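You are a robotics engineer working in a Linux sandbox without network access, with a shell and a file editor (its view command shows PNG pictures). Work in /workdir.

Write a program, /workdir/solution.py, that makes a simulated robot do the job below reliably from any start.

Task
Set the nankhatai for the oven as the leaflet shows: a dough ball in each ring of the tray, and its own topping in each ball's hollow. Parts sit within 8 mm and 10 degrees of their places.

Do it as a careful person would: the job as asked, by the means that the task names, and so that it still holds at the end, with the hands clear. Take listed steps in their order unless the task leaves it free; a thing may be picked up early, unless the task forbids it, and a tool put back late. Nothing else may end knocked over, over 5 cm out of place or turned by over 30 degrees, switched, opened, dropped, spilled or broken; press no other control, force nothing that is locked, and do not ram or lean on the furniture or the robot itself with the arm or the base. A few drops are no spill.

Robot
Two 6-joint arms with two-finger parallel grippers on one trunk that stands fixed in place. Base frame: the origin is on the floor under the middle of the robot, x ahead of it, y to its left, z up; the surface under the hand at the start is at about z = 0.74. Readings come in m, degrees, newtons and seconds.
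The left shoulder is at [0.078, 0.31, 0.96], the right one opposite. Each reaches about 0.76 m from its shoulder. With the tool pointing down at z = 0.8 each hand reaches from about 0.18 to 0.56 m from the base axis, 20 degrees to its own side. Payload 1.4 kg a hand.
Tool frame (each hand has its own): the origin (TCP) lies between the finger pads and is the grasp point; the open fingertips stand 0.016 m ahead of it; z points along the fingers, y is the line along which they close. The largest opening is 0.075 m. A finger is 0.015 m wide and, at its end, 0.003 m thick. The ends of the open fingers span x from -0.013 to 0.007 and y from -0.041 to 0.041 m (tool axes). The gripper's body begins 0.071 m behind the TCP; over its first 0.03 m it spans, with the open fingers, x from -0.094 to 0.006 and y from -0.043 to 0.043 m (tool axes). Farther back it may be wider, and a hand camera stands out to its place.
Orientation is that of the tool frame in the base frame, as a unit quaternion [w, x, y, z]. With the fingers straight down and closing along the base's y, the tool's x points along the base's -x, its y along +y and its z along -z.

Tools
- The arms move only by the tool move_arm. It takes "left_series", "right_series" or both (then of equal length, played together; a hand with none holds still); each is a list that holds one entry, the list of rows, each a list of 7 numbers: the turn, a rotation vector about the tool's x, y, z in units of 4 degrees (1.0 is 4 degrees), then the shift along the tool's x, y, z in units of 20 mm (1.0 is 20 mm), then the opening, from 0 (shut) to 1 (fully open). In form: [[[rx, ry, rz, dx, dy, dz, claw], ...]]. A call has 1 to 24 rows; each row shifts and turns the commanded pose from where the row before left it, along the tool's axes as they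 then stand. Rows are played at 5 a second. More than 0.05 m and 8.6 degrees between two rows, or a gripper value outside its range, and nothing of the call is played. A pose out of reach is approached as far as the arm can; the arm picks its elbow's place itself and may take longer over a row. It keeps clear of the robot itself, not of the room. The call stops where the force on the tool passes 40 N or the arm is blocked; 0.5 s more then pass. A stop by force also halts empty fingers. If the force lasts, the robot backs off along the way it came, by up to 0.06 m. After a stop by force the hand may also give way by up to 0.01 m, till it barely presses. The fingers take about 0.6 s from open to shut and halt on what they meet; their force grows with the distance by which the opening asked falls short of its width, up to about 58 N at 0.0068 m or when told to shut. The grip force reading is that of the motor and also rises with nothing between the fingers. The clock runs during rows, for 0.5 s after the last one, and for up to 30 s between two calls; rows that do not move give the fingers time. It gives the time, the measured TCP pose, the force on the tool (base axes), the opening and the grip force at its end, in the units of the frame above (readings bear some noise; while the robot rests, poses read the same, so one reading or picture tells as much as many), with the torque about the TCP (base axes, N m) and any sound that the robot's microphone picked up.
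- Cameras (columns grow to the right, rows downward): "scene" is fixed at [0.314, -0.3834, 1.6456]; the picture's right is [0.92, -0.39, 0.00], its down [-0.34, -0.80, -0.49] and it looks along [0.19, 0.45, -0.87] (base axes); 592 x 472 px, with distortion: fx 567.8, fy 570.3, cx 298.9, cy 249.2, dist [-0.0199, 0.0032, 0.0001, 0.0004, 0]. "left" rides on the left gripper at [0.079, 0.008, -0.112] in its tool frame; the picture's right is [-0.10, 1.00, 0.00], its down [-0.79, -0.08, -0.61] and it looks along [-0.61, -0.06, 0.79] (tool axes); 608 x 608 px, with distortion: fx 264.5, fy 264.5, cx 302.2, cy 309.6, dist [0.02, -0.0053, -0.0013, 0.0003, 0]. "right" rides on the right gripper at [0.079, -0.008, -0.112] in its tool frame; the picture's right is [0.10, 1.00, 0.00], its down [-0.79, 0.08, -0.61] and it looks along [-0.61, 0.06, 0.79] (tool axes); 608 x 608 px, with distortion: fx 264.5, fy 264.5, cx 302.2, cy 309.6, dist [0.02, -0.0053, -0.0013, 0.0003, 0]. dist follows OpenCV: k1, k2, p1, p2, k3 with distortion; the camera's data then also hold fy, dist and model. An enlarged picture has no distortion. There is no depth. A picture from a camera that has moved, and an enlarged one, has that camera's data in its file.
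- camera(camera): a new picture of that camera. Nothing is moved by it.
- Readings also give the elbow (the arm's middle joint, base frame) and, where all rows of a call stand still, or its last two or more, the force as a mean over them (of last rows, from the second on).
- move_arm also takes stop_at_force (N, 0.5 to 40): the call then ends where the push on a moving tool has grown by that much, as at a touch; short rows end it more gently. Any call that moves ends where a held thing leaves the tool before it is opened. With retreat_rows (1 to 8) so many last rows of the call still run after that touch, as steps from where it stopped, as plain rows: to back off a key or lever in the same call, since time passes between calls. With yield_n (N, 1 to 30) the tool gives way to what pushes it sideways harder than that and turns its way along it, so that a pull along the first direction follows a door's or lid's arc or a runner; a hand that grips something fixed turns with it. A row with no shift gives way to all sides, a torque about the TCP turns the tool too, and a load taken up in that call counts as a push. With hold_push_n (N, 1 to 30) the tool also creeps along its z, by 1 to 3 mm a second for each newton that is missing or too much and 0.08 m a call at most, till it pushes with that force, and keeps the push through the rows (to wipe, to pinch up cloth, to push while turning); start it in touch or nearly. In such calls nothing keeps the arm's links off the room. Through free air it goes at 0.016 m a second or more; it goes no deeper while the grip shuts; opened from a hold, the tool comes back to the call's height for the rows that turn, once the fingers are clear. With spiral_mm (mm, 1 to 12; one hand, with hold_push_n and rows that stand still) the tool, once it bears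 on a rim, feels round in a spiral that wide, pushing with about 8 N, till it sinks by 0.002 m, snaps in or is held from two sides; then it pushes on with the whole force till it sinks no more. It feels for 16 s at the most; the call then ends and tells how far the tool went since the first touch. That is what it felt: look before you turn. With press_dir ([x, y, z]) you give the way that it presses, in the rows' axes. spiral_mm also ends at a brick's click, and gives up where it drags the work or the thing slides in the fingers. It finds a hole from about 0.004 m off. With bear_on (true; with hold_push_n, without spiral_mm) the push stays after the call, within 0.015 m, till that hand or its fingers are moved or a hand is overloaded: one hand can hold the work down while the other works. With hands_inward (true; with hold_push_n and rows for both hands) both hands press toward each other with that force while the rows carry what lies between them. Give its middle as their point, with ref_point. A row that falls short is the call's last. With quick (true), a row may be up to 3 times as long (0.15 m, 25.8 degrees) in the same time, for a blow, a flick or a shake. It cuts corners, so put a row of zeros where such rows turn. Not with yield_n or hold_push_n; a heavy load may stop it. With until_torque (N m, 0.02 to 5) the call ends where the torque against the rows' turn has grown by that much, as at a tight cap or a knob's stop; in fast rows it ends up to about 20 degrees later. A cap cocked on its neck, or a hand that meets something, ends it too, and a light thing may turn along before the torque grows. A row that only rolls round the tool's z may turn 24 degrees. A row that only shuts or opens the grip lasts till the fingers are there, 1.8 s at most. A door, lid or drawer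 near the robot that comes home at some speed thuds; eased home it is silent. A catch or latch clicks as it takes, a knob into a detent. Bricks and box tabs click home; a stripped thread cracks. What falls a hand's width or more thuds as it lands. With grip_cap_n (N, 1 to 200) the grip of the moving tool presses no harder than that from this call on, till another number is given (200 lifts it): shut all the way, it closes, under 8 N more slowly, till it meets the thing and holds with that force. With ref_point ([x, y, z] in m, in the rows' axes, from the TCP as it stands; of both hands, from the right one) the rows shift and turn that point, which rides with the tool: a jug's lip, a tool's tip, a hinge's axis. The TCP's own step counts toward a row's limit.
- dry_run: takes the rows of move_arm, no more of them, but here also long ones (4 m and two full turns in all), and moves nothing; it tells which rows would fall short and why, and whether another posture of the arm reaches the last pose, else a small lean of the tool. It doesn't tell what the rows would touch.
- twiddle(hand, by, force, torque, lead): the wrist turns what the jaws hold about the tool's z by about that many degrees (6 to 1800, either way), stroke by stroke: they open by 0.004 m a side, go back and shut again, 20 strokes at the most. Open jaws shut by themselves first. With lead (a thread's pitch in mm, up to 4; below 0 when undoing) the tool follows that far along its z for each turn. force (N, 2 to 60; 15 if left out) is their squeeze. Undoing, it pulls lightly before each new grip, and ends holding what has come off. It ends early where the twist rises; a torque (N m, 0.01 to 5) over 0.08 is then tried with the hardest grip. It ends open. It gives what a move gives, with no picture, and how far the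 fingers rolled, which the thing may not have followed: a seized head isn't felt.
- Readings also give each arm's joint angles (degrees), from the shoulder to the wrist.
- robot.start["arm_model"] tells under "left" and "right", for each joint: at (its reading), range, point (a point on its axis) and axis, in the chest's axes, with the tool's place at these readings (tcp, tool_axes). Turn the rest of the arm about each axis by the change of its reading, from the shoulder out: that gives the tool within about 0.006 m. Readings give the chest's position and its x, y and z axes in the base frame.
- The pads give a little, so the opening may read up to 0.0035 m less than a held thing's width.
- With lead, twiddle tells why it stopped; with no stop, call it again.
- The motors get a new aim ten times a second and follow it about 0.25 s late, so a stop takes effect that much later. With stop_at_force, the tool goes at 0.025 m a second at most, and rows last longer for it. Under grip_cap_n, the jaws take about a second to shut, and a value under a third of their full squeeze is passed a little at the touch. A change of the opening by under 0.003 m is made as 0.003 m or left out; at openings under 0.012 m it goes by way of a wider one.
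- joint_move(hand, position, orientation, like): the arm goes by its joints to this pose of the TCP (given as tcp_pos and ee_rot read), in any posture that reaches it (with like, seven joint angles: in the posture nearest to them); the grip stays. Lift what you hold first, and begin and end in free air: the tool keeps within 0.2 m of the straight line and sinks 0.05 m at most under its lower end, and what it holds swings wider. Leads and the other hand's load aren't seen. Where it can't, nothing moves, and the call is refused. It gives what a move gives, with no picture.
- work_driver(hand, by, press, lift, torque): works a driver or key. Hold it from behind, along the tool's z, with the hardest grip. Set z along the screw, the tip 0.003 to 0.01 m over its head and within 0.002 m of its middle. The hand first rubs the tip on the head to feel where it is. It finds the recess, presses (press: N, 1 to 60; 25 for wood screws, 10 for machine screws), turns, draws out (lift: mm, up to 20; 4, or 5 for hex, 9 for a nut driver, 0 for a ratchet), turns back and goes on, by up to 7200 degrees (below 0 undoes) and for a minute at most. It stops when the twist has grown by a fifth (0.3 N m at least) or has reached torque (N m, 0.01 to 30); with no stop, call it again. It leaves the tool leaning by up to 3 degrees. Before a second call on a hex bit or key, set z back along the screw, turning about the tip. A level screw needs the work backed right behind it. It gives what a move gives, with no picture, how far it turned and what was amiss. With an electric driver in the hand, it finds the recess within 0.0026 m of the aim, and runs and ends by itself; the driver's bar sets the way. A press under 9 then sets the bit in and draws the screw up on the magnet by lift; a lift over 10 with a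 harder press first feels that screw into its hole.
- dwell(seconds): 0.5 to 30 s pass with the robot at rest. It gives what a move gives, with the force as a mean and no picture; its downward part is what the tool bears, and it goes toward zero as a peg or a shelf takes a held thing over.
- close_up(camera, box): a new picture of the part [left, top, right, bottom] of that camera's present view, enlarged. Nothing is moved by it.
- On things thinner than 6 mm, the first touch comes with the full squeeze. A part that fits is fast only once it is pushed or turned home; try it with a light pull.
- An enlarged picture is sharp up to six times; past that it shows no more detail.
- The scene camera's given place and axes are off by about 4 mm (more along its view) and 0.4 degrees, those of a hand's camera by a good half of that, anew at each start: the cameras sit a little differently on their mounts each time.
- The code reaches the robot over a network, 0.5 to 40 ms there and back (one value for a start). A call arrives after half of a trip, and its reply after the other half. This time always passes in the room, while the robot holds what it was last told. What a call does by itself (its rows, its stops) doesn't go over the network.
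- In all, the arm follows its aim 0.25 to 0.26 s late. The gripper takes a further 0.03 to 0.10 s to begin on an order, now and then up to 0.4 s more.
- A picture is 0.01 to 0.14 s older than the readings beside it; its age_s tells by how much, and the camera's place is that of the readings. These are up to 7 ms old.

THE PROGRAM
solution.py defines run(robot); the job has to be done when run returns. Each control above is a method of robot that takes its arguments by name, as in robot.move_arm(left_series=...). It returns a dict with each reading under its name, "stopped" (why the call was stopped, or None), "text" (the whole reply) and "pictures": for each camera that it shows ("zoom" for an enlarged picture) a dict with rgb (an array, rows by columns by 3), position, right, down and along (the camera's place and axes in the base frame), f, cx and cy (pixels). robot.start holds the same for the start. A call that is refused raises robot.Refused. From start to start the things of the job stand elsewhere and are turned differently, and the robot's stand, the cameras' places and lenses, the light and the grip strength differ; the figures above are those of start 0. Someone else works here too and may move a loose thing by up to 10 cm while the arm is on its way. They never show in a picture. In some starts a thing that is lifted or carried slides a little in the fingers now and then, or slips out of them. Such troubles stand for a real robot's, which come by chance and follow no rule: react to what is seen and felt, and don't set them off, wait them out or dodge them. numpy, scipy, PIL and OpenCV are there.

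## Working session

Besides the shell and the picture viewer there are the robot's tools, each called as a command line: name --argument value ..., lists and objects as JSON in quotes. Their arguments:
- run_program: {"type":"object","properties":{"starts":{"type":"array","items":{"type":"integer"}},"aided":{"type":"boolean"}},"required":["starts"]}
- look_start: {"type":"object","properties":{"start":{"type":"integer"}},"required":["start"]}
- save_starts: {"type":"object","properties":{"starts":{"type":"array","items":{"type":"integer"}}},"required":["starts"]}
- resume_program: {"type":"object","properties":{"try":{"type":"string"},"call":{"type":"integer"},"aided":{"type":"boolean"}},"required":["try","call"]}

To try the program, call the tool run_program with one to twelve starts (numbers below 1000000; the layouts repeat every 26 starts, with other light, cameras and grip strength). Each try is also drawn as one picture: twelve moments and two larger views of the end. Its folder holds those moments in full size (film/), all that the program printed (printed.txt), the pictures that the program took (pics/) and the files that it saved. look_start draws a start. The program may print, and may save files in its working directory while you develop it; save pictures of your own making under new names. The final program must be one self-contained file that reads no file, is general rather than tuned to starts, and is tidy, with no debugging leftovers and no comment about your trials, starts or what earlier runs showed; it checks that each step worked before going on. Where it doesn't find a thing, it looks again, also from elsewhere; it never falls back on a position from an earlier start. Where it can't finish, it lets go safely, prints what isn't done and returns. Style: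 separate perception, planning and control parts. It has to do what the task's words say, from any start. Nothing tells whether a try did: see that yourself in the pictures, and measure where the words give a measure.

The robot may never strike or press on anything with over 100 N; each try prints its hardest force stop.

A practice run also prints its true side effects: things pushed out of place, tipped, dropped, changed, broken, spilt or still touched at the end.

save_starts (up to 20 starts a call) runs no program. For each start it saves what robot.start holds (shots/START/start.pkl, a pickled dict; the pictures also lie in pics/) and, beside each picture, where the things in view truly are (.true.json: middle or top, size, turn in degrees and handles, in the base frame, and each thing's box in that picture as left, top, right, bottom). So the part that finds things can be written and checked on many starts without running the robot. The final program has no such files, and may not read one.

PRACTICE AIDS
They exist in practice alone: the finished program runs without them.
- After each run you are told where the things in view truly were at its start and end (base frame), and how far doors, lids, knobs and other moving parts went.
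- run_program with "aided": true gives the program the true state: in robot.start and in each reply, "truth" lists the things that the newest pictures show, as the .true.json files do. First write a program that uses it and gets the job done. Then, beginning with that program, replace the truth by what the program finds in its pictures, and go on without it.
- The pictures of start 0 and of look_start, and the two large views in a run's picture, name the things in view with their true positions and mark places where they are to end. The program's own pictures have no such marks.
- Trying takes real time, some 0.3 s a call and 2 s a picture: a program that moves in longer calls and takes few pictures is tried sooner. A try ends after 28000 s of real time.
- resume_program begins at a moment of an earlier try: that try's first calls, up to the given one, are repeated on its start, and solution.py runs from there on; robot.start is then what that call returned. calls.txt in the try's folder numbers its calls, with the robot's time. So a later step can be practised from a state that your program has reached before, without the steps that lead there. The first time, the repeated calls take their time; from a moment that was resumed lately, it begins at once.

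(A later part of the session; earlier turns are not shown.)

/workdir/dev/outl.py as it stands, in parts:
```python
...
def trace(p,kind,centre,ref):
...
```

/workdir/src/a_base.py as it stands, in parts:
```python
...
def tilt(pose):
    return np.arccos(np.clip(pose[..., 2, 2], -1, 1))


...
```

```bash
cd /workdir; cat src/f_plan2.py; cat dev/trace.py; cat /tmp/ed.py
```

```text
# ---- Taking a part and setting it down ----------------------------------------------
# Choices are compared by their risk: a sum of penalties for everything that leaves little room for error.

TIP_CLEARANCE, DROP = 1.2 * MM, 0.8 * MM        # how far fingers and a part that is let go stay over what is below
RELEASE_GAP = 3.5 * MM      # by how much each finger opens to let go
PITCHES = (-46 * DEG, 51 * DEG)
# Between which points of the tool's frame a part's middle may lie: as a rule, and where room is short.
PAD_MIDDLE, PAD_WHOLE = MM * np.array([[[-4, 0, 9], [3, 0, 12]], [[-8, 0, 8], [6.5, 0, 14]]])
MOST_TWIST = 60 * DEG
STEP_RISK = 0.25            # of every further move
MOST_RISK = 2.0             # of a grasp


@dataclass
class Grasps:
    """Ways to pinch one part; indexing gives some of them, or one."""

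    holds: np.ndarray       # the tool's pose in the part's frame
    widths: np.ndarray
    openings: np.ndarray    # with which the fingers come down
    risks: np.ndarray

    def __getitem__(self, index):
        return Grasps(self.holds[index], self.widths[index], self.openings[index], self.risks[index])

    def __len__(self):
        return len(self.risks)


@dataclass
class Move:
    """One arm takes a part with a grasp and lets it go over a setting, the pose in which it meets its support."""

    side: str
    grasp: Grasps
    setting: np.ndarray
    release: np.ndarray     # the tool's pose
    risk: float
    ring: int = None        # if the setting is the part's final place


def pad_depth(points):
    """How far points of the tool's frame lie inside the outline of the fingers."""
    hull = cv2.convexHull((FINGER_OUTLINE / MM).astype(np.float32))[:, 0] * MM
    inward = unit(np.roll(hull, -1, 0) - hull)[:, ::-1] * [-1, 1]
    return (points[..., [0, 2]] @ inward.T - (hull * inward).sum(1)).min(-1)


def closing_room(tools, widths, gaps, terrain):
    """How far the fingers may sink and still close freely; a ledge that they could catch on counts as higher."""
    sweep = [apply(tools, finger_points(widths + share * gaps)) for share in (2, 1, 0)]
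    floors = np.array([terrain.height(points, MM) for points in sweep])
    floors += np.clip(floors - floors[0], 0, TIP_CLEARANCE)
    return (np.array(sweep)[..., 2] - floors).min((0, 2))


def reach_risk(model, poses):
    """Infinite out of reach; high where the stretched arm lands less surely, or the camera gets a flat view."""
    margin, elbow = model.reach_margin(poses), model.backward(poses)[..., 2]
    risk = (0.4 * np.exp((LEAST_ELBOW - elbow) / (12 * DEG)) + 0.1 * np.exp(-abs(margin) / (3 * DEG))
            + np.where(poses[..., 2, 0] < 0, 0.2, 0.1) * poses[..., 2, 0] ** 2)
    return np.where(margin > 0, risk, np.inf)


def room_risk(poses, fingers, terrain):
    """Infinite where the hand would touch something, and high where it comes close."""
    body, crowding = terrain.clearance(poses, HAND_BODY, 12 * MM), -terrain.clearance(poses, fingers, 4 * MM)
    risk = 0.2 * np.exp(-np.maximum(body, 0) / (4 * MM)) + 0.15 * np.clip(crowding / (5 * MM), 0, 1)
    return np.where((body > 2 * MM) & in_workspace(poses), risk, np.inf)


def propose_grasps(shape, pose, others, rng, count=8000, grip_axes=None, pad=PAD_MIDDLE):
    """Ways to pinch a part that lies at a pose on the terrain `others`, whichever arm may reach them."""
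    axes, slacks, axis_risks = map(np.array, zip(*(grip_axes or shape.grip_axes)))
    choice, off = rng.integers(len(axes), size=count), rng.normal(0, 0.5, (count, 3)) * rng.random((count, 1)) ** 2
    lines = (pose[:3, :3] @ spin(off * slacks[choice, None]) @ axes[choice, :, None])[..., 0]
    lines = lines * rng.choice([-1, 1], (count, 1))
    choice, off, lines = (each[abs(lines[:, 2]) < 0.75] for each in (choice, off, lines))
    count = len(choice)
    rotations = hand_rotation(bearing(lines) - np.pi / 2, rng.uniform(*PITCHES, count), np.arcsin(lines[:, 2]))

    reach = np.stack([-axes, axes], 1) @ shape.corners.T
    touch = np.exp((reach - reach.max(-1, keepdims=True)) / (0.2 * MM))
    contacts = touch @ shape.corners / touch.sum(-1, keepdims=True)
    skews = length(np.cross(unit(contacts[:, 1] - contacts[:, 0]), axes))[choice]
    contacts, widths = apply(pose, contacts)[choice], reach.max(-1).sum(1)[choice]
    gaps = rng.choice([3, 4.5, 6, 6, 9], count) * MM
    pads = rng.uniform(*pad, (count, 3))
    tools = frame(rotations, contacts.mean(1) - (rotations @ pads[..., None])[..., 0])

    whole, fingers = Terrain(others.heights), finger_points(widths + 2 * gaps)
    whole.add(apply(pose, shape.skin))
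    room = np.minimum(whole.clearance(tools, fingers, 1.5 * MM), closing_room(tools, widths, gaps, others))
    tools = shifted(tools, np.maximum(TIP_CLEARANCE - room, 0)[:, None] * UP)
    depth = pad_depth(apply(inverse(tools), contacts)).min(1)
    risks = (axis_risks[choice] + 2 * skews ** 2 + 0.3 * length(off) ** 2 + 0.5 * lines[:, 2] ** 2
             + 0.4 * np.exp(-gaps / (3 * MM)) + 0.5 * np.exp(-np.maximum(depth, -5 * MM) / (1.5 * MM))
             + room_risk(tools, fingers, others))
    return Grasps(inverse(pose) @ tools, widths, widths + 2 * gaps, risks)[risks < MOST_RISK]


def within_reach(model, grasps, pose, most=900):
    """Those grasps that an arm reaches when the part lies at this pose."""
    risks = grasps.risks + reach_risk(model, pose @ grasps.holds)
    return replace(grasps, risks=risks)[np.nonzero(risks < MOST_RISK)[0][:most]]


def rate_releases(model, shape, terrain, grasps, settings, extra, most=4000):
    """For pairs of grasp and setting: the tool's poses for letting go, and the risks of taking and letting go."""
    tools = settings @ grasps.holds
    risks = grasps.risks + extra + reach_risk(model, tools) + 0.3 * tools[:, 2, 1] ** 2
    risks[tools[:, 2, 2] > -np.cos(55 * DEG)] = np.inf
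    order = np.argsort(risks)
    risks[order[most:]] = np.inf
    best = order[:most][np.isfinite(risks[order[:most]])]
    fingers = finger_points(grasps.widths[best], grasps.widths[best] + 2 * RELEASE_GAP)
    lift = np.maximum(TIP_CLEARANCE - terrain.clearance(tools[best], fingers, MM),
                      DROP - terrain.clearance(settings[best], shape.dots))
    tools[best] = shifted(tools[best], lift[:, None] * UP)
    risks[best] += np.where(lift < 7.5 * MM, 0.2 * (lift / (4 * MM)) ** 2, np.inf)
    risks[best] += room_risk(tools[best], fingers, terrain)
    return tools, risks


def best_move(model, shape, terrain, grasps, settings, extra):
    """The least risky of some pairs of grasp and setting, or None."""
    tools, risks = rate_releases(model, shape, terrain, grasps, settings, extra)
    if not np.isfinite(risks).any():
        return None
    best = risks.argmin()
    return Move(model.side, grasps[best], settings[best], tools[best], risks[best])


def least_risky(moves):
    return min((move for move in moves if move), key=lambda move: move.risk, default=None)


def variants(setting, spins, leans, rng):
    """A setting under several turns about the vertical and with slight leans, and what those leans add to the risk."""
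    lean = rng.normal(0, 4 * DEG, (leans, len(spins), 3)) * [1, 1, 0] * (np.arange(leans) > 0)[:, None, None]
    rotations = (spin(lean) @ turn(2, spins) @ setting[:3, :3]).reshape(-1, 3, 3)
    return frame(rotations, setting[:3, 3]), 0.1 * (length(lean).ravel() / (5 * DEG)) ** 2


def place_variants(shape, place, rng):
    return variants(place, *((np.arange(24) * np.pi / 12, 2) if shape.is_round else (np.zeros(1), 12)), rng)


def pairs(grasps, settings, extra):
    """Every grasp with every setting."""
    first, second = combinations(np.arange(len(grasps)), np.arange(len(settings)))
    return grasps[first], settings[second], extra[second]


def best_move_of_any(models, part, terrain, grasps, settings, extra):
    """The least risky move of a part by any arm, with any of some grasps, to any of some settings. Or None."""
    choices = [(model, pairs(within_reach(model, grasps, part.pose), settings, extra)) for model in models]
    return least_risky(best_move(model, part.shape, terrain, *choice) for model, choice in choices)


def plan_placing(model, shape, grasps, places, terrain, rng):
    """The best move straight to one of the final places, or None."""
    moves = []
    for ring, place in places.items():
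        move = best_move(model, shape, terrain, *pairs(grasps, *place_variants(shape, place, rng)))
        if move:
            move.ring = ring
            moves.append(move)
    return least_risky(moves)


def onward_risks(models, shape, settings, places, terrain, rng):
    """For upright settings on open ground: the least risk with which some arm takes the part on to a final place."""
    risks = np.full(len(settings), 3.0)
    flat = Terrain(TABLE_Z)
    upright = frame(position=[0.4, 0.0, TABLE_Z + shape.height / 2])
    grasps = propose_grasps(shape, upright, flat, rng, 2000)
    for model in models:
        best = np.full(len(grasps), np.inf)
        for place in places.values():
            finals = (place[None], np.zeros(1)) if shape.is_round else place_variants(shape, place, rng)
            rated = rate_releases(model, shape, terrain, *pairs(grasps, *finals))[1]
            best = np.minimum(best, rated.reshape(len(grasps), -1).min(1))
        chosen = np.argsort(best + 0.2 * rng.random(len(best)))[:120]
        risks = np.minimum(risks, (best[chosen] + reach_risk(model, settings[:, None] @ grasps.holds[chosen])).min(1))
    return risks


def plan_relay(model, shape, grasps, settings, onward, terrain, rng):
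    """The best move to one of some upright settings, each with the risk of going on from there; or None."""
    chosen = grasps[np.argsort(grasps.risks + 0.3 * rng.random(len(grasps)))[:250]]
    return best_move(model, shape, terrain, *pairs(chosen, settings, onward + STEP_RISK))


@cache
def resting_tilts(shape):
    """Directions in a part's frame, and the tilt at which it is likely to rest when let go with each pointing up."""
    count = 2500
    ups = turn(2, 2.39996 * np.arange(count)) @ turn(1, np.arccos(np.linspace(1, -1, count))) @ UP
    nearest = cKDTree(ups).query(ups, 19)[1]
    heights = -(ups @ (shape.corners - shape.centre_of_mass).T).min(1)
    lower = nearest[np.arange(count), heights[nearest[:, :7]].argmin(1)]
    for _ in range(6):
        lower = lower[lower]
    return ups, np.arccos(ups[lower, 2])[nearest].mean(1)


def plan_righting(model, shape, grasps, spots, terrain, rng, count=30000):
    """The move to a free spot after which a part lies as nearly upright as one grasp allows, or None."""
    if not len(grasps) or not len(spots):
        return None
    held, spots = grasps[rng.integers(len(grasps), size=count)], spots[rng.integers(len(spots), size=count)]
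    yaws = rng.uniform(-np.pi, np.pi, count)
    hands = hand_rotation(yaws, rng.uniform(*PITCHES, count), rng.normal(0, 10 * DEG, count))
    rotations = hands @ inverse(held.holds)[:, :3, :3]
    settings = frame(rotations, spots - (rotations[:, 2] @ shape.corners.T).min(1)[:, None] * UP)
    ups, tilts = resting_tilts(shape)
    left = 0.8 * tilts[cKDTree(ups).query(rotations[:, 2])[1]] + 0.2 * tilt(settings)
    # A part that is not upright yet should lie where the hand can take it again at either end of its swing.
    swings = hand_rotation(yaws[:, None], np.array(PITCHES) * 0.9)
    stuck = (model.reach_margin(frame(swings, spots[:, None] - swings @ FINGERTIP)) < 0).any(1) & (left > 25 * DEG)
    return best_move(model, shape, terrain, held, settings, left / (30 * DEG) + 0.4 * stuck + 2 * STEP_RISK + 1)


def plan_move(models, world, part, places, rng):
    """The next move for a part: to one of its places, or else to a spot from which it gets there better. Or None."""
    shape, terrain, spots = part.shape, world.terrain(part), world.free_spots(part)
    proposed = propose_grasps(shape, part.pose, terrain, rng)
    options = [(model, within_reach(model, proposed, part.pose)) for model in models]
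    options = [(model, grasps) for model, grasps in options if len(grasps)]
    move = least_risky(plan_placing(model, shape, grasps, places, terrain, rng) for model, grasps in options)
    if not len(spots) or (move and move.risk < 2.5 * STEP_RISK):
        return move
    near = spots[np.argsort(length(spots - part.centre) + 0.3 * rng.random(len(spots)))[:14]]
    settings = frame(turn(2, np.arange(24)[:, None] * np.pi / 12), near + shape.height / 2 * UP).reshape(-1, 4, 4)
    onward = onward_risks(models, shape, settings, places, terrain, rng) if places else np.zeros(len(settings))
    relays = [plan_relay(model, shape, grasps, settings, onward, terrain, rng) for model, grasps in options]
    move = least_risky([move] + relays)
    if move and tilt(part.pose) < 15 * DEG:
        return move
    return least_risky([move] + [plan_righting(model, shape, grasps, spots, terrain, rng) for model, grasps in options])


def plan_freeing(models, world, part, rng):
    """A short move that takes a hemmed-in part to open ground as it lies, pinched along any level line. Or None."""
    shape, terrain, spots = part.shape, world.terrain(part), world.free_spots(part)
    if not len(spots) or world.is_open(part.centre[None], part)[0]:
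        return None
    lines = heading(np.linspace(0, np.pi, 36, endpoint=False)) @ part.pose[:3, :3]
    axes = [(line, 0.0, max(risk * (axis @ line) ** 8 for axis, _, risk in shape.grip_axes)) for line in lines]
    proposed = propose_grasps(shape, part.pose, terrain, rng, 20000, axes, PAD_WHOLE)
    near = spots[np.argsort(length(spots - part.centre))[:6]] - (shape.corners @ part.pose[2, :3]).min() * UP
    settings = frame(turn(2, DEG * np.array([[-25], [0], [25]])) @ part.pose[:3, :3], near).reshape(-1, 4, 4)
    extra = 2 * length(settings[:, :3, 3] - part.centre)
    return best_move_of_any(models, part, terrain, proposed, settings, extra)


def plan_twist(models, world, ball, nut, angle, rng):
    """The move that turns a ball where it lies, with a nut on it, by as much of an angle as an arm can. Or None."""
    terrain, shares = world.terrain(ball, nut), np.array([1, 0.75, 0.5, 0.3])
    proposed = propose_grasps(BALL, ball.pose, terrain, rng)
    settings = frame(turn(2, np.clip(angle, -MOST_TWIST, MOST_TWIST) * shares) @ ball.pose[:3, :3], ball.centre)
    return best_move_of_any(models, ball, terrain, proposed, settings, 1 - shares)


def wanted_twist(tray, ball, nut):
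    """The turn of its ball that sets a nut right, or else lays it across the row, where the hand takes it best."""
    off = bearing(tray[:3, 0]) - bearing(nut.pose[:3, 0])
    seated = tilt(nut.pose) < 6 * DEG and length((nut.centre - ball.centre)[:2]) < 5 * MM
    if seated and ROWS[ball.kind] == ROWS[nut.kind]:
        return wrap(off)
    across = wrap(off + np.pi / 2, np.pi)
    return across if abs(across) > 20 * DEG else 0.0


def adapt_move(model, world, part, move, rng):
    """A move adapted to the latest grasp and table; to a free spot if its aim no longer works. Or None."""
    shape, terrain, held = part.shape, world.terrain(), move.grasp[None]
    if move.ring is None:
        aim, spins = move.setting, DEG * np.arange(-6, 7, 3)
    else:
        aim, spins = world.open_places(part.kind).get(move.ring), np.zeros(1)
        if aim is not None and shape.is_round:
            aim, spins = frame(turn(2, bearing(move.setting[:3, 0])), aim[:3, 3]), DEG * np.arange(-180, 180, 5)
    if aim is not None:
        settings, extra = variants(aim, spins, 30, rng)
        adapted = best_move(model, shape, terrain, *pairs(held, settings, extra + 0.2 * np.tile(abs(spins), 30)))
        if adapted:
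            return replace(adapted, ring=move.ring)
    return plan_righting(model, shape, held, world.free_spots(), terrain, rng)


def hover_over(pose, terrain, points):
    """The pose raised so far that the hand can travel from or to it."""
    return shifted(pose, max(TRAVEL_CLEARANCE - terrain.clearance(pose, points, 15 * MM), 8 * MM) * UP)


# ---- development tracing (never part of the final file)
import pickle, time, traceback
np.set_printoptions(precision=1, suppress=True, linewidth=220, floatmode='fixed', sign=' ')
LOG = dict(outl=[], views=[], cal={}, snaps=[])
CAP = [4800]
class Tap:
    def __init__(s, robot): s.r = robot; s.start = robot.start; s.Refused = robot.Refused; s.last = robot.start; s.n = 0; s.truth = []; s.pic = None; s.clock = 0; s.k = 0; s.t0 = time.time()
    def __getattr__(s, n):
        def f(**k):
            if time.time() - s.t0 > CAP[0]: raise TimeoutError('dev cap')
            s.last = getattr(s.r, n)(**k); s.n += 1; s.clock = s.last.get('clock', s.clock)
            if n in ('move_arm', 'joint_move'): s.mv = s.last
            if n in ('camera', 'close_up'): s.truth = s.last.get('truth') or []; s.pic = list(s.last['pictures'].values())[0]; s.k += 1
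            if s.last.get('stopped'): P('slip stop' if 'left the tool' in s.last['stopped'] else 'STOPPED ' + s.last['stopped'][:120])
            for line in s.last.get('text', '').split('\n'):
                if 'sound' in line.lower() or 'thud' in line.lower(): P('SOUND', line)
            return s.last
        return f
TAP = None
OUT = open('trace.txt', 'w')
def P(*a): print(f'[{TAP.n} {TAP.clock:.0f}s]', *a, flush=True, file=OUT)
def desc(T): return 'y%.0f p%.0f r%.0f' % (wrap(bearing(T[:3, 1]) - np.pi / 2) / DEG, np.arctan2(-T[2, 0], -T[2, 2]) / DEG, np.arcsin(T[2, 1]) / DEG)
def pdesc(T): return '%s t%.0f yaw%.0f' % (T[:3, 3] * 1000, tilt(T) / DEG, bearing(T[:3, 0]) / DEG)
OFF = [np.eye(4)]
def vs_truth(kind, pose):
    m = [t for t in TAP.truth if kind in t['name']]
    if not m: return ''
    pose = OFF[0] @ pose
    t = min(m, key=lambda t: length(pose[:3, 3] - t['centre']))
    return '| err %s true t%d dyaw %.0f' % ((pose[:3, 3] - t['centre']) * 1000, t['tilt'], 0 if SHAPES[kind].is_round else wrap(bearing(pose[:3, 0]) - t['yaw'] * DEG) / DEG)
def hook(owner, name):
    old = getattr(owner, name) if isinstance(owner, type) else owner[name]
    def deco(f):
        def new(*a, **k): return f(old, *a, **k)
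        if isinstance(owner, type): setattr(owner, name, staticmethod(new) if isinstance(owner.__dict__[name], staticmethod) else new)
        else: owner[name] = new
    return deco
G = globals()
def meta(p): return {k: v for k, v in p.items() if k != 'rgb'}
def dump(): pickle.dump(LOG, open('log.pkl', 'wb'))
@hook(Scout, 'locate_tray')
def _(old, s):
    T = old(s); tt = [t for t in TAP.truth if 'tray' in t['name']]
    if tt: OFF[0] = tray_pose(*tt[0]['centre'][:2], tt[0]['yaw'] * DEG) @ inverse(T)
    P('tray', pdesc(T)); LOG['off'] = OFF[0]; return T
@hook(ArmModel, 'learn')
def _(old, m, joints, play, camera, cov):
    tip = inverse(m.mount)[:3, 3]; m.errs = getattr(m, 'errs', []) + [length(apply(m.camera_pose(joints, play), tip) - apply(camera, tip)) * 1000]
    old(m, joints, play, camera, cov)
@hook(Scout, 'calibrate')
def _(old, s, arm, tray):
    ok = old(s, arm, tray); P('calibrated', ok, arm.side, np.array(getattr(arm.model, 'errs', [])), 'cast', arm.cast is not None and arm.cast * 100)
    LOG['cal'][arm.side] = dict(err=arm.model._errors, cast=arm.cast, sight=arm.model.sightings); return ok
@hook(Scout, 'survey')
def _(old, s, tray, wide=False):
    old(s, tray, wide); w = s.world
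    P('survey', wide, [np.round(b[1] * 1000).tolist() for b in w.boards], ' '.join('%s(%.0f,%.0f)%.2f' % (p.kind[:4], *p.centre[:2] * 1000, p.score) for p in w.parts))
    LOG['table'] = (w.tray, w.boards, np.packbits(w.clutter))
@hook(Arm, 'view')
def _(old, a):
    v = old(a); LOG['views'].append(dict(n=TAP.n, k=TAP.k, side=a.side, pose=v.picture.pose, opening=a.opening, load=a.load, meta=meta(TAP.pic))); return v
@hook(World, 'observe')
def _(old, w, *views):
    before = list(w.parts); old(w, *views)
    d = lambda p: '%s(%.0f,%.0f,%.0f)%.2f' % (p.kind[:4], *p.centre * 1000, p.score)
    gone, new = [d(p) for p in before if p not in w.parts], [d(p) for p in w.parts if p not in before]
    if before and (gone or new): P('  observe: gone', gone, 'new', new)
@hook(Arm, 'outline')
def _(old, arm, kind, centre):
    o = old(arm, kind, centre)
    LOG['outl'].append(dict(n=TAP.n, k=TAP.k, side=arm.side, kind=kind, guess=centre.copy(), pose=arm.camera_pose, tool=arm.pose, opening=arm.opening, held=len(arm.load) > 0, meta=meta(TAP.pic), truth=TAP.truth, ok=o is not None))
    if o is None: P('   no outline', kind, centre * 1000)
    return o
FITS = []
@hook(G, 'fit_part')
def _(old, shape, outlines, guess):
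    f = old(shape, outlines, guess); FITS.append('%s%.0f' % ('' if f.matches else 'BAD', min(f.lead, 99)))
    LOG['outl'][-1].setdefault('fits', []).append(dict(guess=guess, pose=f.pose, matches=f.matches, count=len(outlines))); return f
@hook(G, 'refit_part')
def _(old, shape, outline, guess, doubt):
    T = old(shape, outline, guess, doubt); FITS.append('BAD' if T is None else 'ok')
    LOG['outl'][-1].setdefault('fits', []).append(dict(guess=guess, doubt=doubt, pose=guess if T is None else T, matches=T is not None, count=1)); return T
def fits():
    s = ','.join(FITS); FITS.clear(); return s
@hook(Scout, 'inspect')
def _(old, s, part):
    old(s, part)
    if part in s.world.parts:
        pl = s.world.places(part.kind); near = min(pl.values(), key=lambda T: length(T[:3, 3] - part.centre), default=None)
        extra = '' if near is None or length(near[:3, 3] - part.centre) > 0.02 else 'PLACE off %s turn %.1f ring %s' % ((part.centre - near[:3, 3]) * 1000, lies_differently(part.shape, part.pose, near) / DEG, s.world.ring_of(part))
        P('inspect', part.kind, pdesc(part.pose), fits(), vs_truth(part.kind, part.pose), extra)
    else: P('inspect', part.kind, part.centre * 1000, 'MIRAGE' if part in s.world.mirages else 'GONE', fits(), vs_truth(part.kind, part.pose))
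@hook(Scout, 'remeasure')
def _(old, s, arm, part):
    T = old(s, arm, part); P('  remeasure', part.kind, 'CHANGED' if T is None else (T[:3, 3] - part.centre) * 1000, fits(), vs_truth(part.kind, part.pose if T is None else T)); return T
@hook(G, 'plan_move')
def _(old, models, world, part, places, rng):
    LOG['snaps'].append(dict(n=TAP.n, part=world.parts.index(part), parts=[dict(vars(p)) for p in world.parts])); dump()
    t0 = time.process_time(); mv = old(models, world, part, places, rng)
    if mv is None: P('PLAN NONE', part.kind)
    else: P('PLAN', part.kind, mv.side, 'w%.1f gap%.1f' % (mv.grasp.widths * 1000, (mv.grasp.openings - mv.grasp.widths) * 500), desc(part.pose @ mv.grasp.holds), 'r%.2f' % mv.grasp.risks, '-> ring', mv.ring, pdesc(mv.setting), desc(mv.release), 'drop %.1f' % (1000 * (mv.release - mv.setting @ mv.grasp.holds)[2, 3]), 'risk %.2f' % mv.risk, '%.1fs' % (time.process_time() - t0))
    return mv
@hook(G, 'plan_freeing')
def _(old, models, world, part, rng):
    mv = old(models, world, part, rng)
    P('FREEING', mv and (mv.side, 'w%.1f' % (mv.grasp.widths * 1000), desc(part.pose @ mv.grasp.holds), 'r%.2f' % mv.grasp.risks, pdesc(mv.setting), 'risk %.2f' % mv.risk)); return mv
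@hook(Arm, '_send')
def _(old, a, aims):
    j0 = a.joints; stop = old(a, aims)
    if stop == SHORT: P('STOPPED fell short', [l[-110:] for l in TAP.mv['text'].split('\n') if SHORT in l], a.side, 'from', j0 / DEG, 'at', a.joints / DEG, 'aims', aims[-1] / DEG)
    elif stop and SLIP not in stop: P('   where', a.side, apply(a.pose, FINGERTIP) * 1000, desc(a.pose), 'from', j0 / DEG, 'at', a.joints / DEG, 'to', aims[-1] / DEG, 'F', TAP.mv[a.side + '_wrist_force'])
    return stop
@hook(Arm, '_anchor')
def _(old, a):
    j0, p0 = a.joints, a.pose; old(a); P('  anchor', 'FAILED' if a.adrift else '', (a.joints - j0) / DEG, (a.pose - p0)[:3, 3] * 1000, 'droop', a.droop / DEG)
@hook(Arm, 'settle')
def _(old, a, goal, *b):
    n = TAP.n; ok = old(a, goal, *b)
    P('  settle', ok, 'calls', TAP.n - n, 'miss', (apply(a.pose, FINGERTIP) - apply(goal, FINGERTIP)) * 1000, 'rot', rotation_between(goal, a.pose) / DEG, 'elbow %.0f' % (a.joints[2] / DEG), 'F', TAP.mv[a.side + '_wrist_force']); return ok
@hook(Arm, 'set_opening')
def _(old, a, w):
    n, c = TAP.n, TAP.clock; old(a, w); P('  opening %.1f -> %.1f' % (w * 1000, a.opening * 1000), 'calls', TAP.n - n, '%.1fs' % (TAP.clock - c), 'grip', TAP.mv[a.side + '_grip_force'])
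@hook(Transfer, 'measure_hold')
def _(old, t, *spread):
    before = t.held_pose(); r = old(t, *spread); d = difference(before, t.held_pose())
    P('  hold' if r else '  hold LOST', d[:3] * 1000, d[3:] / DEG, fits(), 'w%.1f/%.1fN' % (t.arm.opening * 1000, TAP.mv[t.arm.side + '_grip_force']), 't%.0f' % (tilt(t.held_pose()) / DEG), vs_truth(t.part.kind, t.held_pose())); return r
@hook(G, 'adapt_move')
def _(old, model, world, part, move, rng):
    new = old(model, world, part, move, rng)
    if not new or new.ring != move.ring or length(new.setting[:3, 3] - move.setting[:3, 3]) > 0.01: P('  ADAPT', move.ring, '->', new and (new.ring, pdesc(new.setting)))
    return new
@hook(G, 'plan_twist')
def _(old, models, world, ball, nut, angle, rng):
    mv = old(models, world, ball, nut, angle, rng); P('TWIST %.0f' % (angle / DEG), mv and (mv.side, desc(ball.pose @ mv.grasp.holds), desc(mv.release), 'risk %.2f' % mv.risk)); return mv
@hook(Job, 'clear_away')
def _(old, j, part): P('CLEAR', part.kind, part.centre * 1000, part.exact); return old(j, part)
@hook(Scout, 'review')
def _(old, s): P('REVIEW'); return old(s)
@hook(G, 'has_moved')
def _(old, pic, tray):
    r = old(pic, tray)
    if r: d = difference(tray, find_tray(pic, tray, 2.5)); P('TRAY MOVED', d[:2] * 1000, d[5] / DEG)
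    return r
@hook(Transfer, 'run')
def _(old, t):
    ok = old(t)
    if not ok: P('TRANSFER FAILED')
    return ok
_run = run
def run(robot):
    global TAP
    TAP = Tap(robot); t0 = time.time()
    try: _run(TAP)
    except TimeoutError: print('dev cap')
    except Exception: print(traceback.format_exc()[-900:])
    P('real %.0fs cpu %.0fs' % (time.time() - t0, time.process_time())); dump()
def sub(path, old, new, count=1):
    s = open(path).read()
    assert s.count(old) >= 1, (path, old[:60])
    open(path, 'w').write(s.replace(old, new) if count == 0 else s.replace(old, new, count))
def between(path, first, last, new):
    s = open(path).read()
    i = s.index(first); j = len(s) if last is None else s.index(last, i)
    open(path, 'w').write(s[:i] + new + s[j:])
```

```bash
cd /workdir; cat dev/t_pinch.py; python dev/t_pinch.py 035 | cut -c1-200 | head -150
```

```text
import sys,re,glob,collections,numpy as np
rows=[]
for f in sum((glob.glob(f'/workdir/runs/{a}*/trace.txt') for a in sys.argv[1:]),[]):
    kind=w=None;held=False;prev=None
    for l in open(f):
        m=re.search(r'PLAN (\w+) \w+ w([\d.]+) gap([\d.]+)',l)
        if m: kind,w,gap=m[1],float(m[2]),float(m[3])
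        m=re.search(r"FREEING \('\w+', 'w([\d.]+)",l)
        if m: w2=float(m[1])
        m=re.search(r'\[(\d+) .*opening ([\d.]+) -> ([\d.]+) calls (\d) ([\d.]+)s grip ([\d.]+)',l)
        if m and kind and 'settle' in prev and float(m[2])<w and w-float(m[2])<4: rows.append((kind if kind in('almond','cherry','pistachio') else 'ball',w,*map(float,m.groups()[1:]),f.split('/')[3],int(m[1])))
        if 'slip stop' not in l: prev=l
g=collections.defaultdict(list)
for r in rows: g[r[0],round(r[1]/1.3)].append(r)
for k in sorted(g):
    R=g[k];print(k[0],'w%.1f'%np.mean([r[1] for r in R]),len(R),'squeeze %.1f'%np.mean([r[1]-r[2] for r in R]))
    if k[0]!='ball': print('   ',' '.join('%.1f/%.1fN%s'%(r[3]-r[1],r[6],'*%.1fs'%r[5] if r[5]>1.15 else '') for r in sorted(R,key=lambda r:r[6])[::max(1,len(R)//18)]),'| long:',[(r[7][4:],r[8],round(r[3]-r[1],1),r[5],r[6]) for r in R if r[5]>1.15 or r[6]>6][:12])
    else: print('    long:',[(r[7][4:],r[8],round(r[3]-r[1],1),r[5],r[6]) for r in R if r[5]>1.15 or r[6]>6][:12])
almond w8.9 3 squeeze 0.9
    0.1/2.1N -0.2/3.7N -0.2/3.7N | long: []
almond w13.8 29 squeeze 1.4
    -0.3/2.3N -0.5/2.8N -1.2/2.9N -0.5/2.9N -0.6/3.2N -0.5/3.6N -0.6/3.8N -0.5/4.0N -0.6/4.0N -0.5/4.1N -0.7/4.2N -0.6/4.3N -0.6/4.4N -0.9/4.4N -0.6/4.6N -0.7/4.7N -0.5/4.7N -0.9/4.8N -0.5/4.8N -0.7/4
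almond w23.4 52 squeeze 1.6
    -1.1/0.1N*1.4s -3.2/0.1N -1.3/0.3N -1.8/0.9N -2.2/2.0N -0.8/3.3N -0.7/3.5N -0.6/3.7N -0.8/3.8N -0.6/3.8N -0.6/3.9N -0.7/4.0N -0.7/4.1N -0.7/4.1N -0.6/4.1N -0.8/4.3N -0.6/4.3N -0.7/4.4N -0.8/4.5N -
ball w41.4 109 squeeze 3.3
    long: [('start151', 218, -3.1, 1.6, 1.2), ('start151', 252, -3.1, 1.6, 0.9), ('start151', 345, -3.1, 1.5, 0.9), ('start161', 87, -3.2, 1.6, 1.4), ('start161', 238, -3.2, 1.6, 0.8), ('start161', 27
cherry w17.9 46 squeeze 0.9
    -0.2/0.1N -0.4/0.3N -0.4/0.4N -0.5/0.5N -0.9/0.6N -1.0/0.7N -0.7/0.7N -0.5/0.8N -0.6/1.0N -0.5/1.0N -0.3/1.1N -0.8/1.2N -0.9/1.2N -0.7/1.2N -0.8/1.3N -1.0/1.5N*1.3s -0.5/1.6N -0.4/1.6N -1.1/1.6N -
pistachio w10.0 1 squeeze 0.2
    -0.4/2.5N | long: []
pistachio w11.4 54 squeeze 1.2
    -1.1/0.2N -0.5/0.7N -0.6/1.2N -0.6/1.3N -0.5/1.5N -0.6/1.8N -0.9/1.9N -0.8/2.1N -1.0/2.1N -0.8/2.3N -0.6/2.4N -1.0/2.5N -0.8/2.6N -0.8/2.7N -1.0/3.0N -1.0/3.2N -1.0/3.5N -1.1/3.9N | long: [('start
pistachio w20.2 15 squeeze 1.4
    -1.7/0.0N -1.0/0.6N -0.9/1.0N -0.8/1.7N -0.7/2.0N -1.1/2.0N -0.9/2.0N -2.0/2.1N -1.0/2.1N -0.8/2.4N -0.9/2.4N -0.8/2.6N -1.0/3.0N -1.0/3.0N -1.0/3.1N | long: []
```

```bash
cd /workdir; grep -n -B14 -A22 "opening 14.9" runs/035*start161*/trace.txt | cut -c1-200; python - <<'E'
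import re,glob
for f in sorted(glob.glob('/workdir/runs/03[0-5]*/trace.txt')):
    L=open(f).read().split('\n'); kind=None
    for i,l in enumerate(L):
        m=re.search(r'PLAN (\w+) \w+ w([\d.]+) gap([\d.]+) (y\S+ p\S+ r\S+) r([\d.]+)',l)
        if m: kind=m[1]; plan=m[4]+' r'+m[5]; tilt=[x for x in L[max(0,i-3):i] if 'inspect cherry' in x]
        if kind=='cherry' and 'settle True' in l and i+1<len(L):
            seq=[]
            j=i+1
            while j<len(L) and ('opening' in L[j] or 'slip stop' in L[j]):
                m=re.search(r'opening ([\d.]+) -> ([\d.]+) calls \d ([\d.]+)s grip ([\d.]+)',L[j])
                if m: seq.append(tuple(map(float,m.groups())))
                j+=1
            if len(seq)>1 and seq[0][0]<19: print(f.split('/')[3], plan, [s for s in seq if s[0]<19], re.search(r't\d+',tilt[-1])[0] if tilt else '')
E
```

```text
179-[513 1079s]   opening 16.1 -> 17.3 calls 1 0.9s grip 2.3
180-[514 1079s]   hold [ 0.0  0.0  0.0] [ 0.0  0.0  0.0]  w17.3/2.3N t160 
181-[518 1084s]   hold [ 0.0  0.0  0.0] [ 0.0  0.0  0.0]  w17.3/2.5N t108 
182-[521 1090s]   hold [ 0.0  0.0  0.0] [ 0.0  0.0  0.0]  w17.3/2.6N t89 
183-[523 1094s]   settle True calls 2 miss [ 0.7  0.6  0.8] rot [-0.1 -0.2  0.4] elbow 125 F [-1.4, -1.5, 3.6]
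184-[524 1095s]   opening 25.0 -> 25.2 calls 1 0.7s grip 0.1
185-[530 1106s] inspect cherry [ 333.9 -265.7  749.0] t90 yaw-86 31  
186-[530 1106s] PLAN cherry right w17.8 gap6.0 y95 p45 r7 r0.29 -> ring 5 [ 542.3   44.9  765.0] t4 yaw105 y-81 p-42 r3 drop 6.1 risk 1.10 2.3s
187-[533 1117s]   remeasure cherry [-0.3 -0.2 -0.4] ok 
188-[536 1123s]   settle True calls 3 miss [-1.2  0.4 -0.9] rot [ 0.3  0.3 -0.6] elbow 121 F [-2.1, 0.8, 2.3]
189-[537 1125s]   opening 16.9 -> 17.3 calls 1 1.6s grip 0.1
190-[538 1126s]   opening 29.8 -> 30.2 calls 1 1.0s grip 0.1
191-[539 1127s]   opening 15.9 -> 16.2 calls 1 0.9s grip 0.1
192-[540 1128s]   opening 29.8 -> 29.9 calls 1 0.9s grip 0.0
193:[541 1129s]   opening 14.9 -> 16.2 calls 1 1.0s grip 6.5
194-[542 1129s]   hold [ 0.0  0.0  0.0] [ 0.0  0.0  0.0]  w16.2/6.5N t90 
195-[546 1135s]   hold [ 0.0  0.0  0.0] [ 0.0  0.0  0.0]  w15.8/9.2N t33 
196-[551 1148s]   hold [ 0.0  0.0  0.0] [ 0.0  0.0  0.0]  w15.8/9.5N t4 
197-[552 1151s]   settle True calls 1 miss [ 0.9 -0.3  1.1] rot [ 0.1 -0.4  0.1] elbow 49 F [-0.3, -0.1, 1.1]
198-[553 1152s]   opening 24.8 -> 24.8 calls 1 0.9s grip 0.0
199-[565 1174s] inspect cherry [ 539.9   46.7  761.4] t101 yaw-67 BAD1,1,0,1  PLACE off [-2.3  1.8 -3.6] turn 101.2 ring None
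200-[565 1174s] PLAN cherry left w18.0 gap3.0 y-67 p42 r-0 r1.17 -> ring None [ 300.0  300.0  749.3] t26 yaw-86 y95 p-33 r2 drop 0.8 risk 2.90 2.1s
201-[565 1174s] FREEING ('left', 'w18.6', 'y-50 p36 r-0', 'r0.87', '[ 360.0   60.0  749.0] t101 yaw-92', 'risk 1.30')
202-[568 1193s]   remeasure cherry CHANGED BAD 
203-[569 1194s] TRANSFER FAILED
204-[580 1218s] inspect cherry [ 541.1   45.6  765.0] t0 yaw-85 0,0,1,4  PLACE off [-1.1  0.7 -0.0] turn 0.0 ring 5
205-[587 1235s] inspect cherry [ 485.3 -108.1  755.0] t0 yaw-170 28  
206-[587 1235s] PLAN cherry left w18.0 gap9.0 y-35 p33 r-0 r0.19 -> ring 4 [ 540.4  130.9  765.0] t0 yaw-150 y-15 p33 r-0 drop 3.0 risk 0.36 0.9s
207-[592 1249s]   remeasure cherry [-0.4  0.4 -0.8] ok 
208-[594 1253s]   settle True calls 2 miss [ 0.2 -0.5  0.1] rot [-0.4  0.3 -0.0] elbow 60 F [-4.3, 3.6, 1.3]
209-[595 1254s]   opening 17.1 -> 17.6 calls 1 1.0s grip 1.0
210-[596 1254s]   hold [ 0.0  0.0  0.0] [ 0.0  0.0  0.0]  w17.6/1.0N t0 
211-[601 1263s]   hold [ 0.0  0.0  0.0] [ 0.0  0.0  0.0]  w17.6/0.6N t32 
212-[604 1269s]   hold [ 0.0  0.0  0.0] [ 0.0  0.0  0.0]  w17.6/1.3N t0 
213-[606 1274s]   settle True calls 2 miss [-0.9 -0.0  0.6] rot [-0.4 -0.2 -0.2] elbow 93 F [-3.1, 2.1, 0.8]
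214-[607 1275s]   opening 25.0 -> 24.5 calls 1 0.9s grip 0.0
215-[613 1286s] inspect cherry [ 536.4  131.3  765.0] t0 yaw-150 28  PLACE off [-4.1  0.3 -0.0] turn 0.0 ring 4
030_start53 y52 p50 r0 r0.24 [(16.9, 17.5, 0.7, 0.1), (15.9, 16.5, 1.0, 4.7)] t0
030_start60 y75 p38 r0 r0.18 [(17.1, 17.6, 0.9, 0.1), (16.1, 16.9, 0.9, 1.7)] t0
030_start65 y-22 p35 r-0 r0.19 [(16.9, 17.3, 0.9, 0.2), (15.9, 16.8, 0.9, 2.8)] t0
030_start69 y-77 p42 r12 r0.31 [(17.6, 18.0, 0.9, 0.1), (16.6, 17.3, 1.0, 1.8)] t159
030_start71 y-37 p50 r0 r0.24 [(16.9, 17.4, 0.9, 0.5), (15.9, 16.8, 0.9, 2.4)] t0
030_start73 y-67 p38 r-4 r0.30 [(17.6, 18.0, 0.9, 0.0), (16.6, 17.3, 0.9, 0.6)] t164
031_start110 y-45 p46 r-0 r0.22 [(17.1, 17.7, 0.9, 0.3), (16.1, 16.5, 0.9, 4.9)] t0
031_start111 y-32 p5 r0 r0.22 [(17.1, 17.6, 0.9, 0.0), (16.1, 17.0, 0.9, 1.6)] t6
032_start128 y60 p43 r0 r0.17 [(17.1, 17.4, 0.9, 0.0), (16.1, 16.8, 0.9, 2.6)] t0
032_start135 y116 p-33 r-0 r0.17 [(17.1, 17.4, 0.9, 0.1), (16.1, 16.7, 0.9, 1.8)] t89
032_start137 y84 p-33 r0 r0.13 [(17.1, 17.4, 0.9, 0.3), (16.1, 16.8, 0.9, 1.9)] t89
032_start138 y-89 p38 r23 r0.76 [(16.9, 17.3, 0.9, 0.2), (15.9, 16.7, 0.9, 2.7)] t91
032_start138 y-75 p-2 r-0 r0.06 [(17.1, 17.6, 0.9, 0.5), (16.1, 17.0, 0.9, 2.0)] t0
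032_start139 y-106 p-34 r-0 r0.11 [(17.1, 17.0, 1.0, 0.5), (16.1, 16.6, 0.9, 3.5)] t89
032_start139 y-60 p30 r-0 r0.21 [(17.1, 17.6, 0.9, 0.0), (16.1, 17.0, 0.9, 1.5)] t0
032_start144 y-60 p34 r0 r0.14 [(17.1, 17.8, 1.0, 0.1), (16.1, 17.0, 0.9, 1.0)] t0
035_start151 y94 p47 r-0 r0.19 [(17.1, 17.8, 0.9, 0.1), (16.1, 17.2, 0.9, 1.2)] t90
035_start153 y-45 p44 r-0 r0.24 [(17.1, 17.8, 0.9, 0.4), (16.1, 16.6, 1.0, 4.5)] t0
035_start153 y-30 p35 r0 r0.17 [(17.1, 17.5, 0.9, 0.5), (16.1, 17.0, 1.0, 2.6)] t0
035_start160 y-30 p43 r-0 r0.23 [(17.1, 17.0, 0.9, 0.4), (16.1, 16.6, 1.5, 2.9)] t0
035_start160 y-64 p47 r-7 r0.23 [(16.9, 17.4, 0.9, 0.4), (15.9, 16.3, 1.0, 5.0)] t120
035_start161 y6 p43 r4 r0.21 [(17.1, 17.6, 0.9, 0.3), (16.1, 17.3, 0.9, 2.3)] t160
035_start161 y95 p45 r7 r0.29 [(16.9, 17.3, 1.6, 0.1), (15.9, 16.2, 0.9, 0.1), (14.9, 16.2, 1.0, 6.5)] t90
```

```bash
cd /workdir; python - <<'E'
import re,glob,collections
import numpy as np
out=collections.defaultdict(list)
for f in sorted(glob.glob('/workdir/runs/03[0-5]*/trace.txt')):
    L=open(f).read().split('\n'); kind=None; seq=None
    for i,l in enumerate(L):
        m=re.search(r'PLAN (\w+) \w+ w([\d.]+) gap([\d.]+) (y\S+ p\S+ r\S+) r([\d.]+)',l)
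        if m:
            if seq: out[kind].append((f.split('/')[3],plan,seq))
            kind=m[1]; plan='w'+m[2]+' '+m[4]+' r'+m[5]; seq=[]
        m=re.search(r'hold.* w([\d.]+)/([\d.]+)N',l)
        if m and seq is not None: seq.append((float(m[1]),float(m[2])))
for k in ('cherry','pistachio','almond'):
    R=out[k]; mx=np.array([max(x[1] for x in r[2]) for r in R])
    print(k,len(R),np.percentile(mx,[5,25,50,75,90,95,99]).round(1))
    for r in R:
        if max(x[1] for x in r[2])>(4 if k=='cherry' else 6 if k=='pistachio' else 100): print('  ',r)
E
```

```text
cherry 198 [1.1 1.4 1.8 2.3 2.7 3.1 5. ]
   ('030_start53', 'w17.8 y52 p50 r0 r0.24', [(16.5, 4.7), (16.5, 4.4), (16.5, 3.7)])
   ('031_start110', 'w18.0 y-45 p46 r-0 r0.22', [(16.5, 4.9), (16.5, 4.3), (16.5, 4.6)])
   ('035_start153', 'w18.0 y-45 p44 r-0 r0.24', [(16.6, 4.5), (16.6, 5.3), (16.6, 4.5)])
   ('035_start160', 'w17.8 y-64 p47 r-7 r0.23', [(16.3, 5.0), (16.3, 4.5), (16.3, 4.8)])
   ('035_start161', 'w17.8 y95 p45 r7 r0.29', [(16.2, 6.5), (15.8, 9.2), (15.8, 9.5)])
pistachio 302 [ 1.3  2.   2.5  3.1  4.2  4.9 18.4]
   ('031_start111', 'w11.4 y22 p29 r-0 r0.26', [(9.1, 19.9), (8.3, 0.1), (8.3, 0.1)])
   ('032_start133', 'w11.4 y61 p46 r1 r0.53', [(8.6, 18.5), (9.9, 0.0), (9.9, 0.0)])
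   ('032_start133', 'w10.0 y-74 p39 r-1 r0.38', [(8.0, 21.8), (10.2, 0.1), (10.2, 0.1)])
   ('032_start138', 'w11.6 y-41 p26 r-21 r1.44', [(15.3, 6.1), (15.3, 5.6)])
   ('032_start143', 'w10.0 y7 p-4 r-4 r0.17', [(8.0, 22.0), (9.8, 0.1), (9.8, 0.0)])
almond 314 [ 1.1  3.8  4.4  5.2  5.8  6.1 10.8]
```

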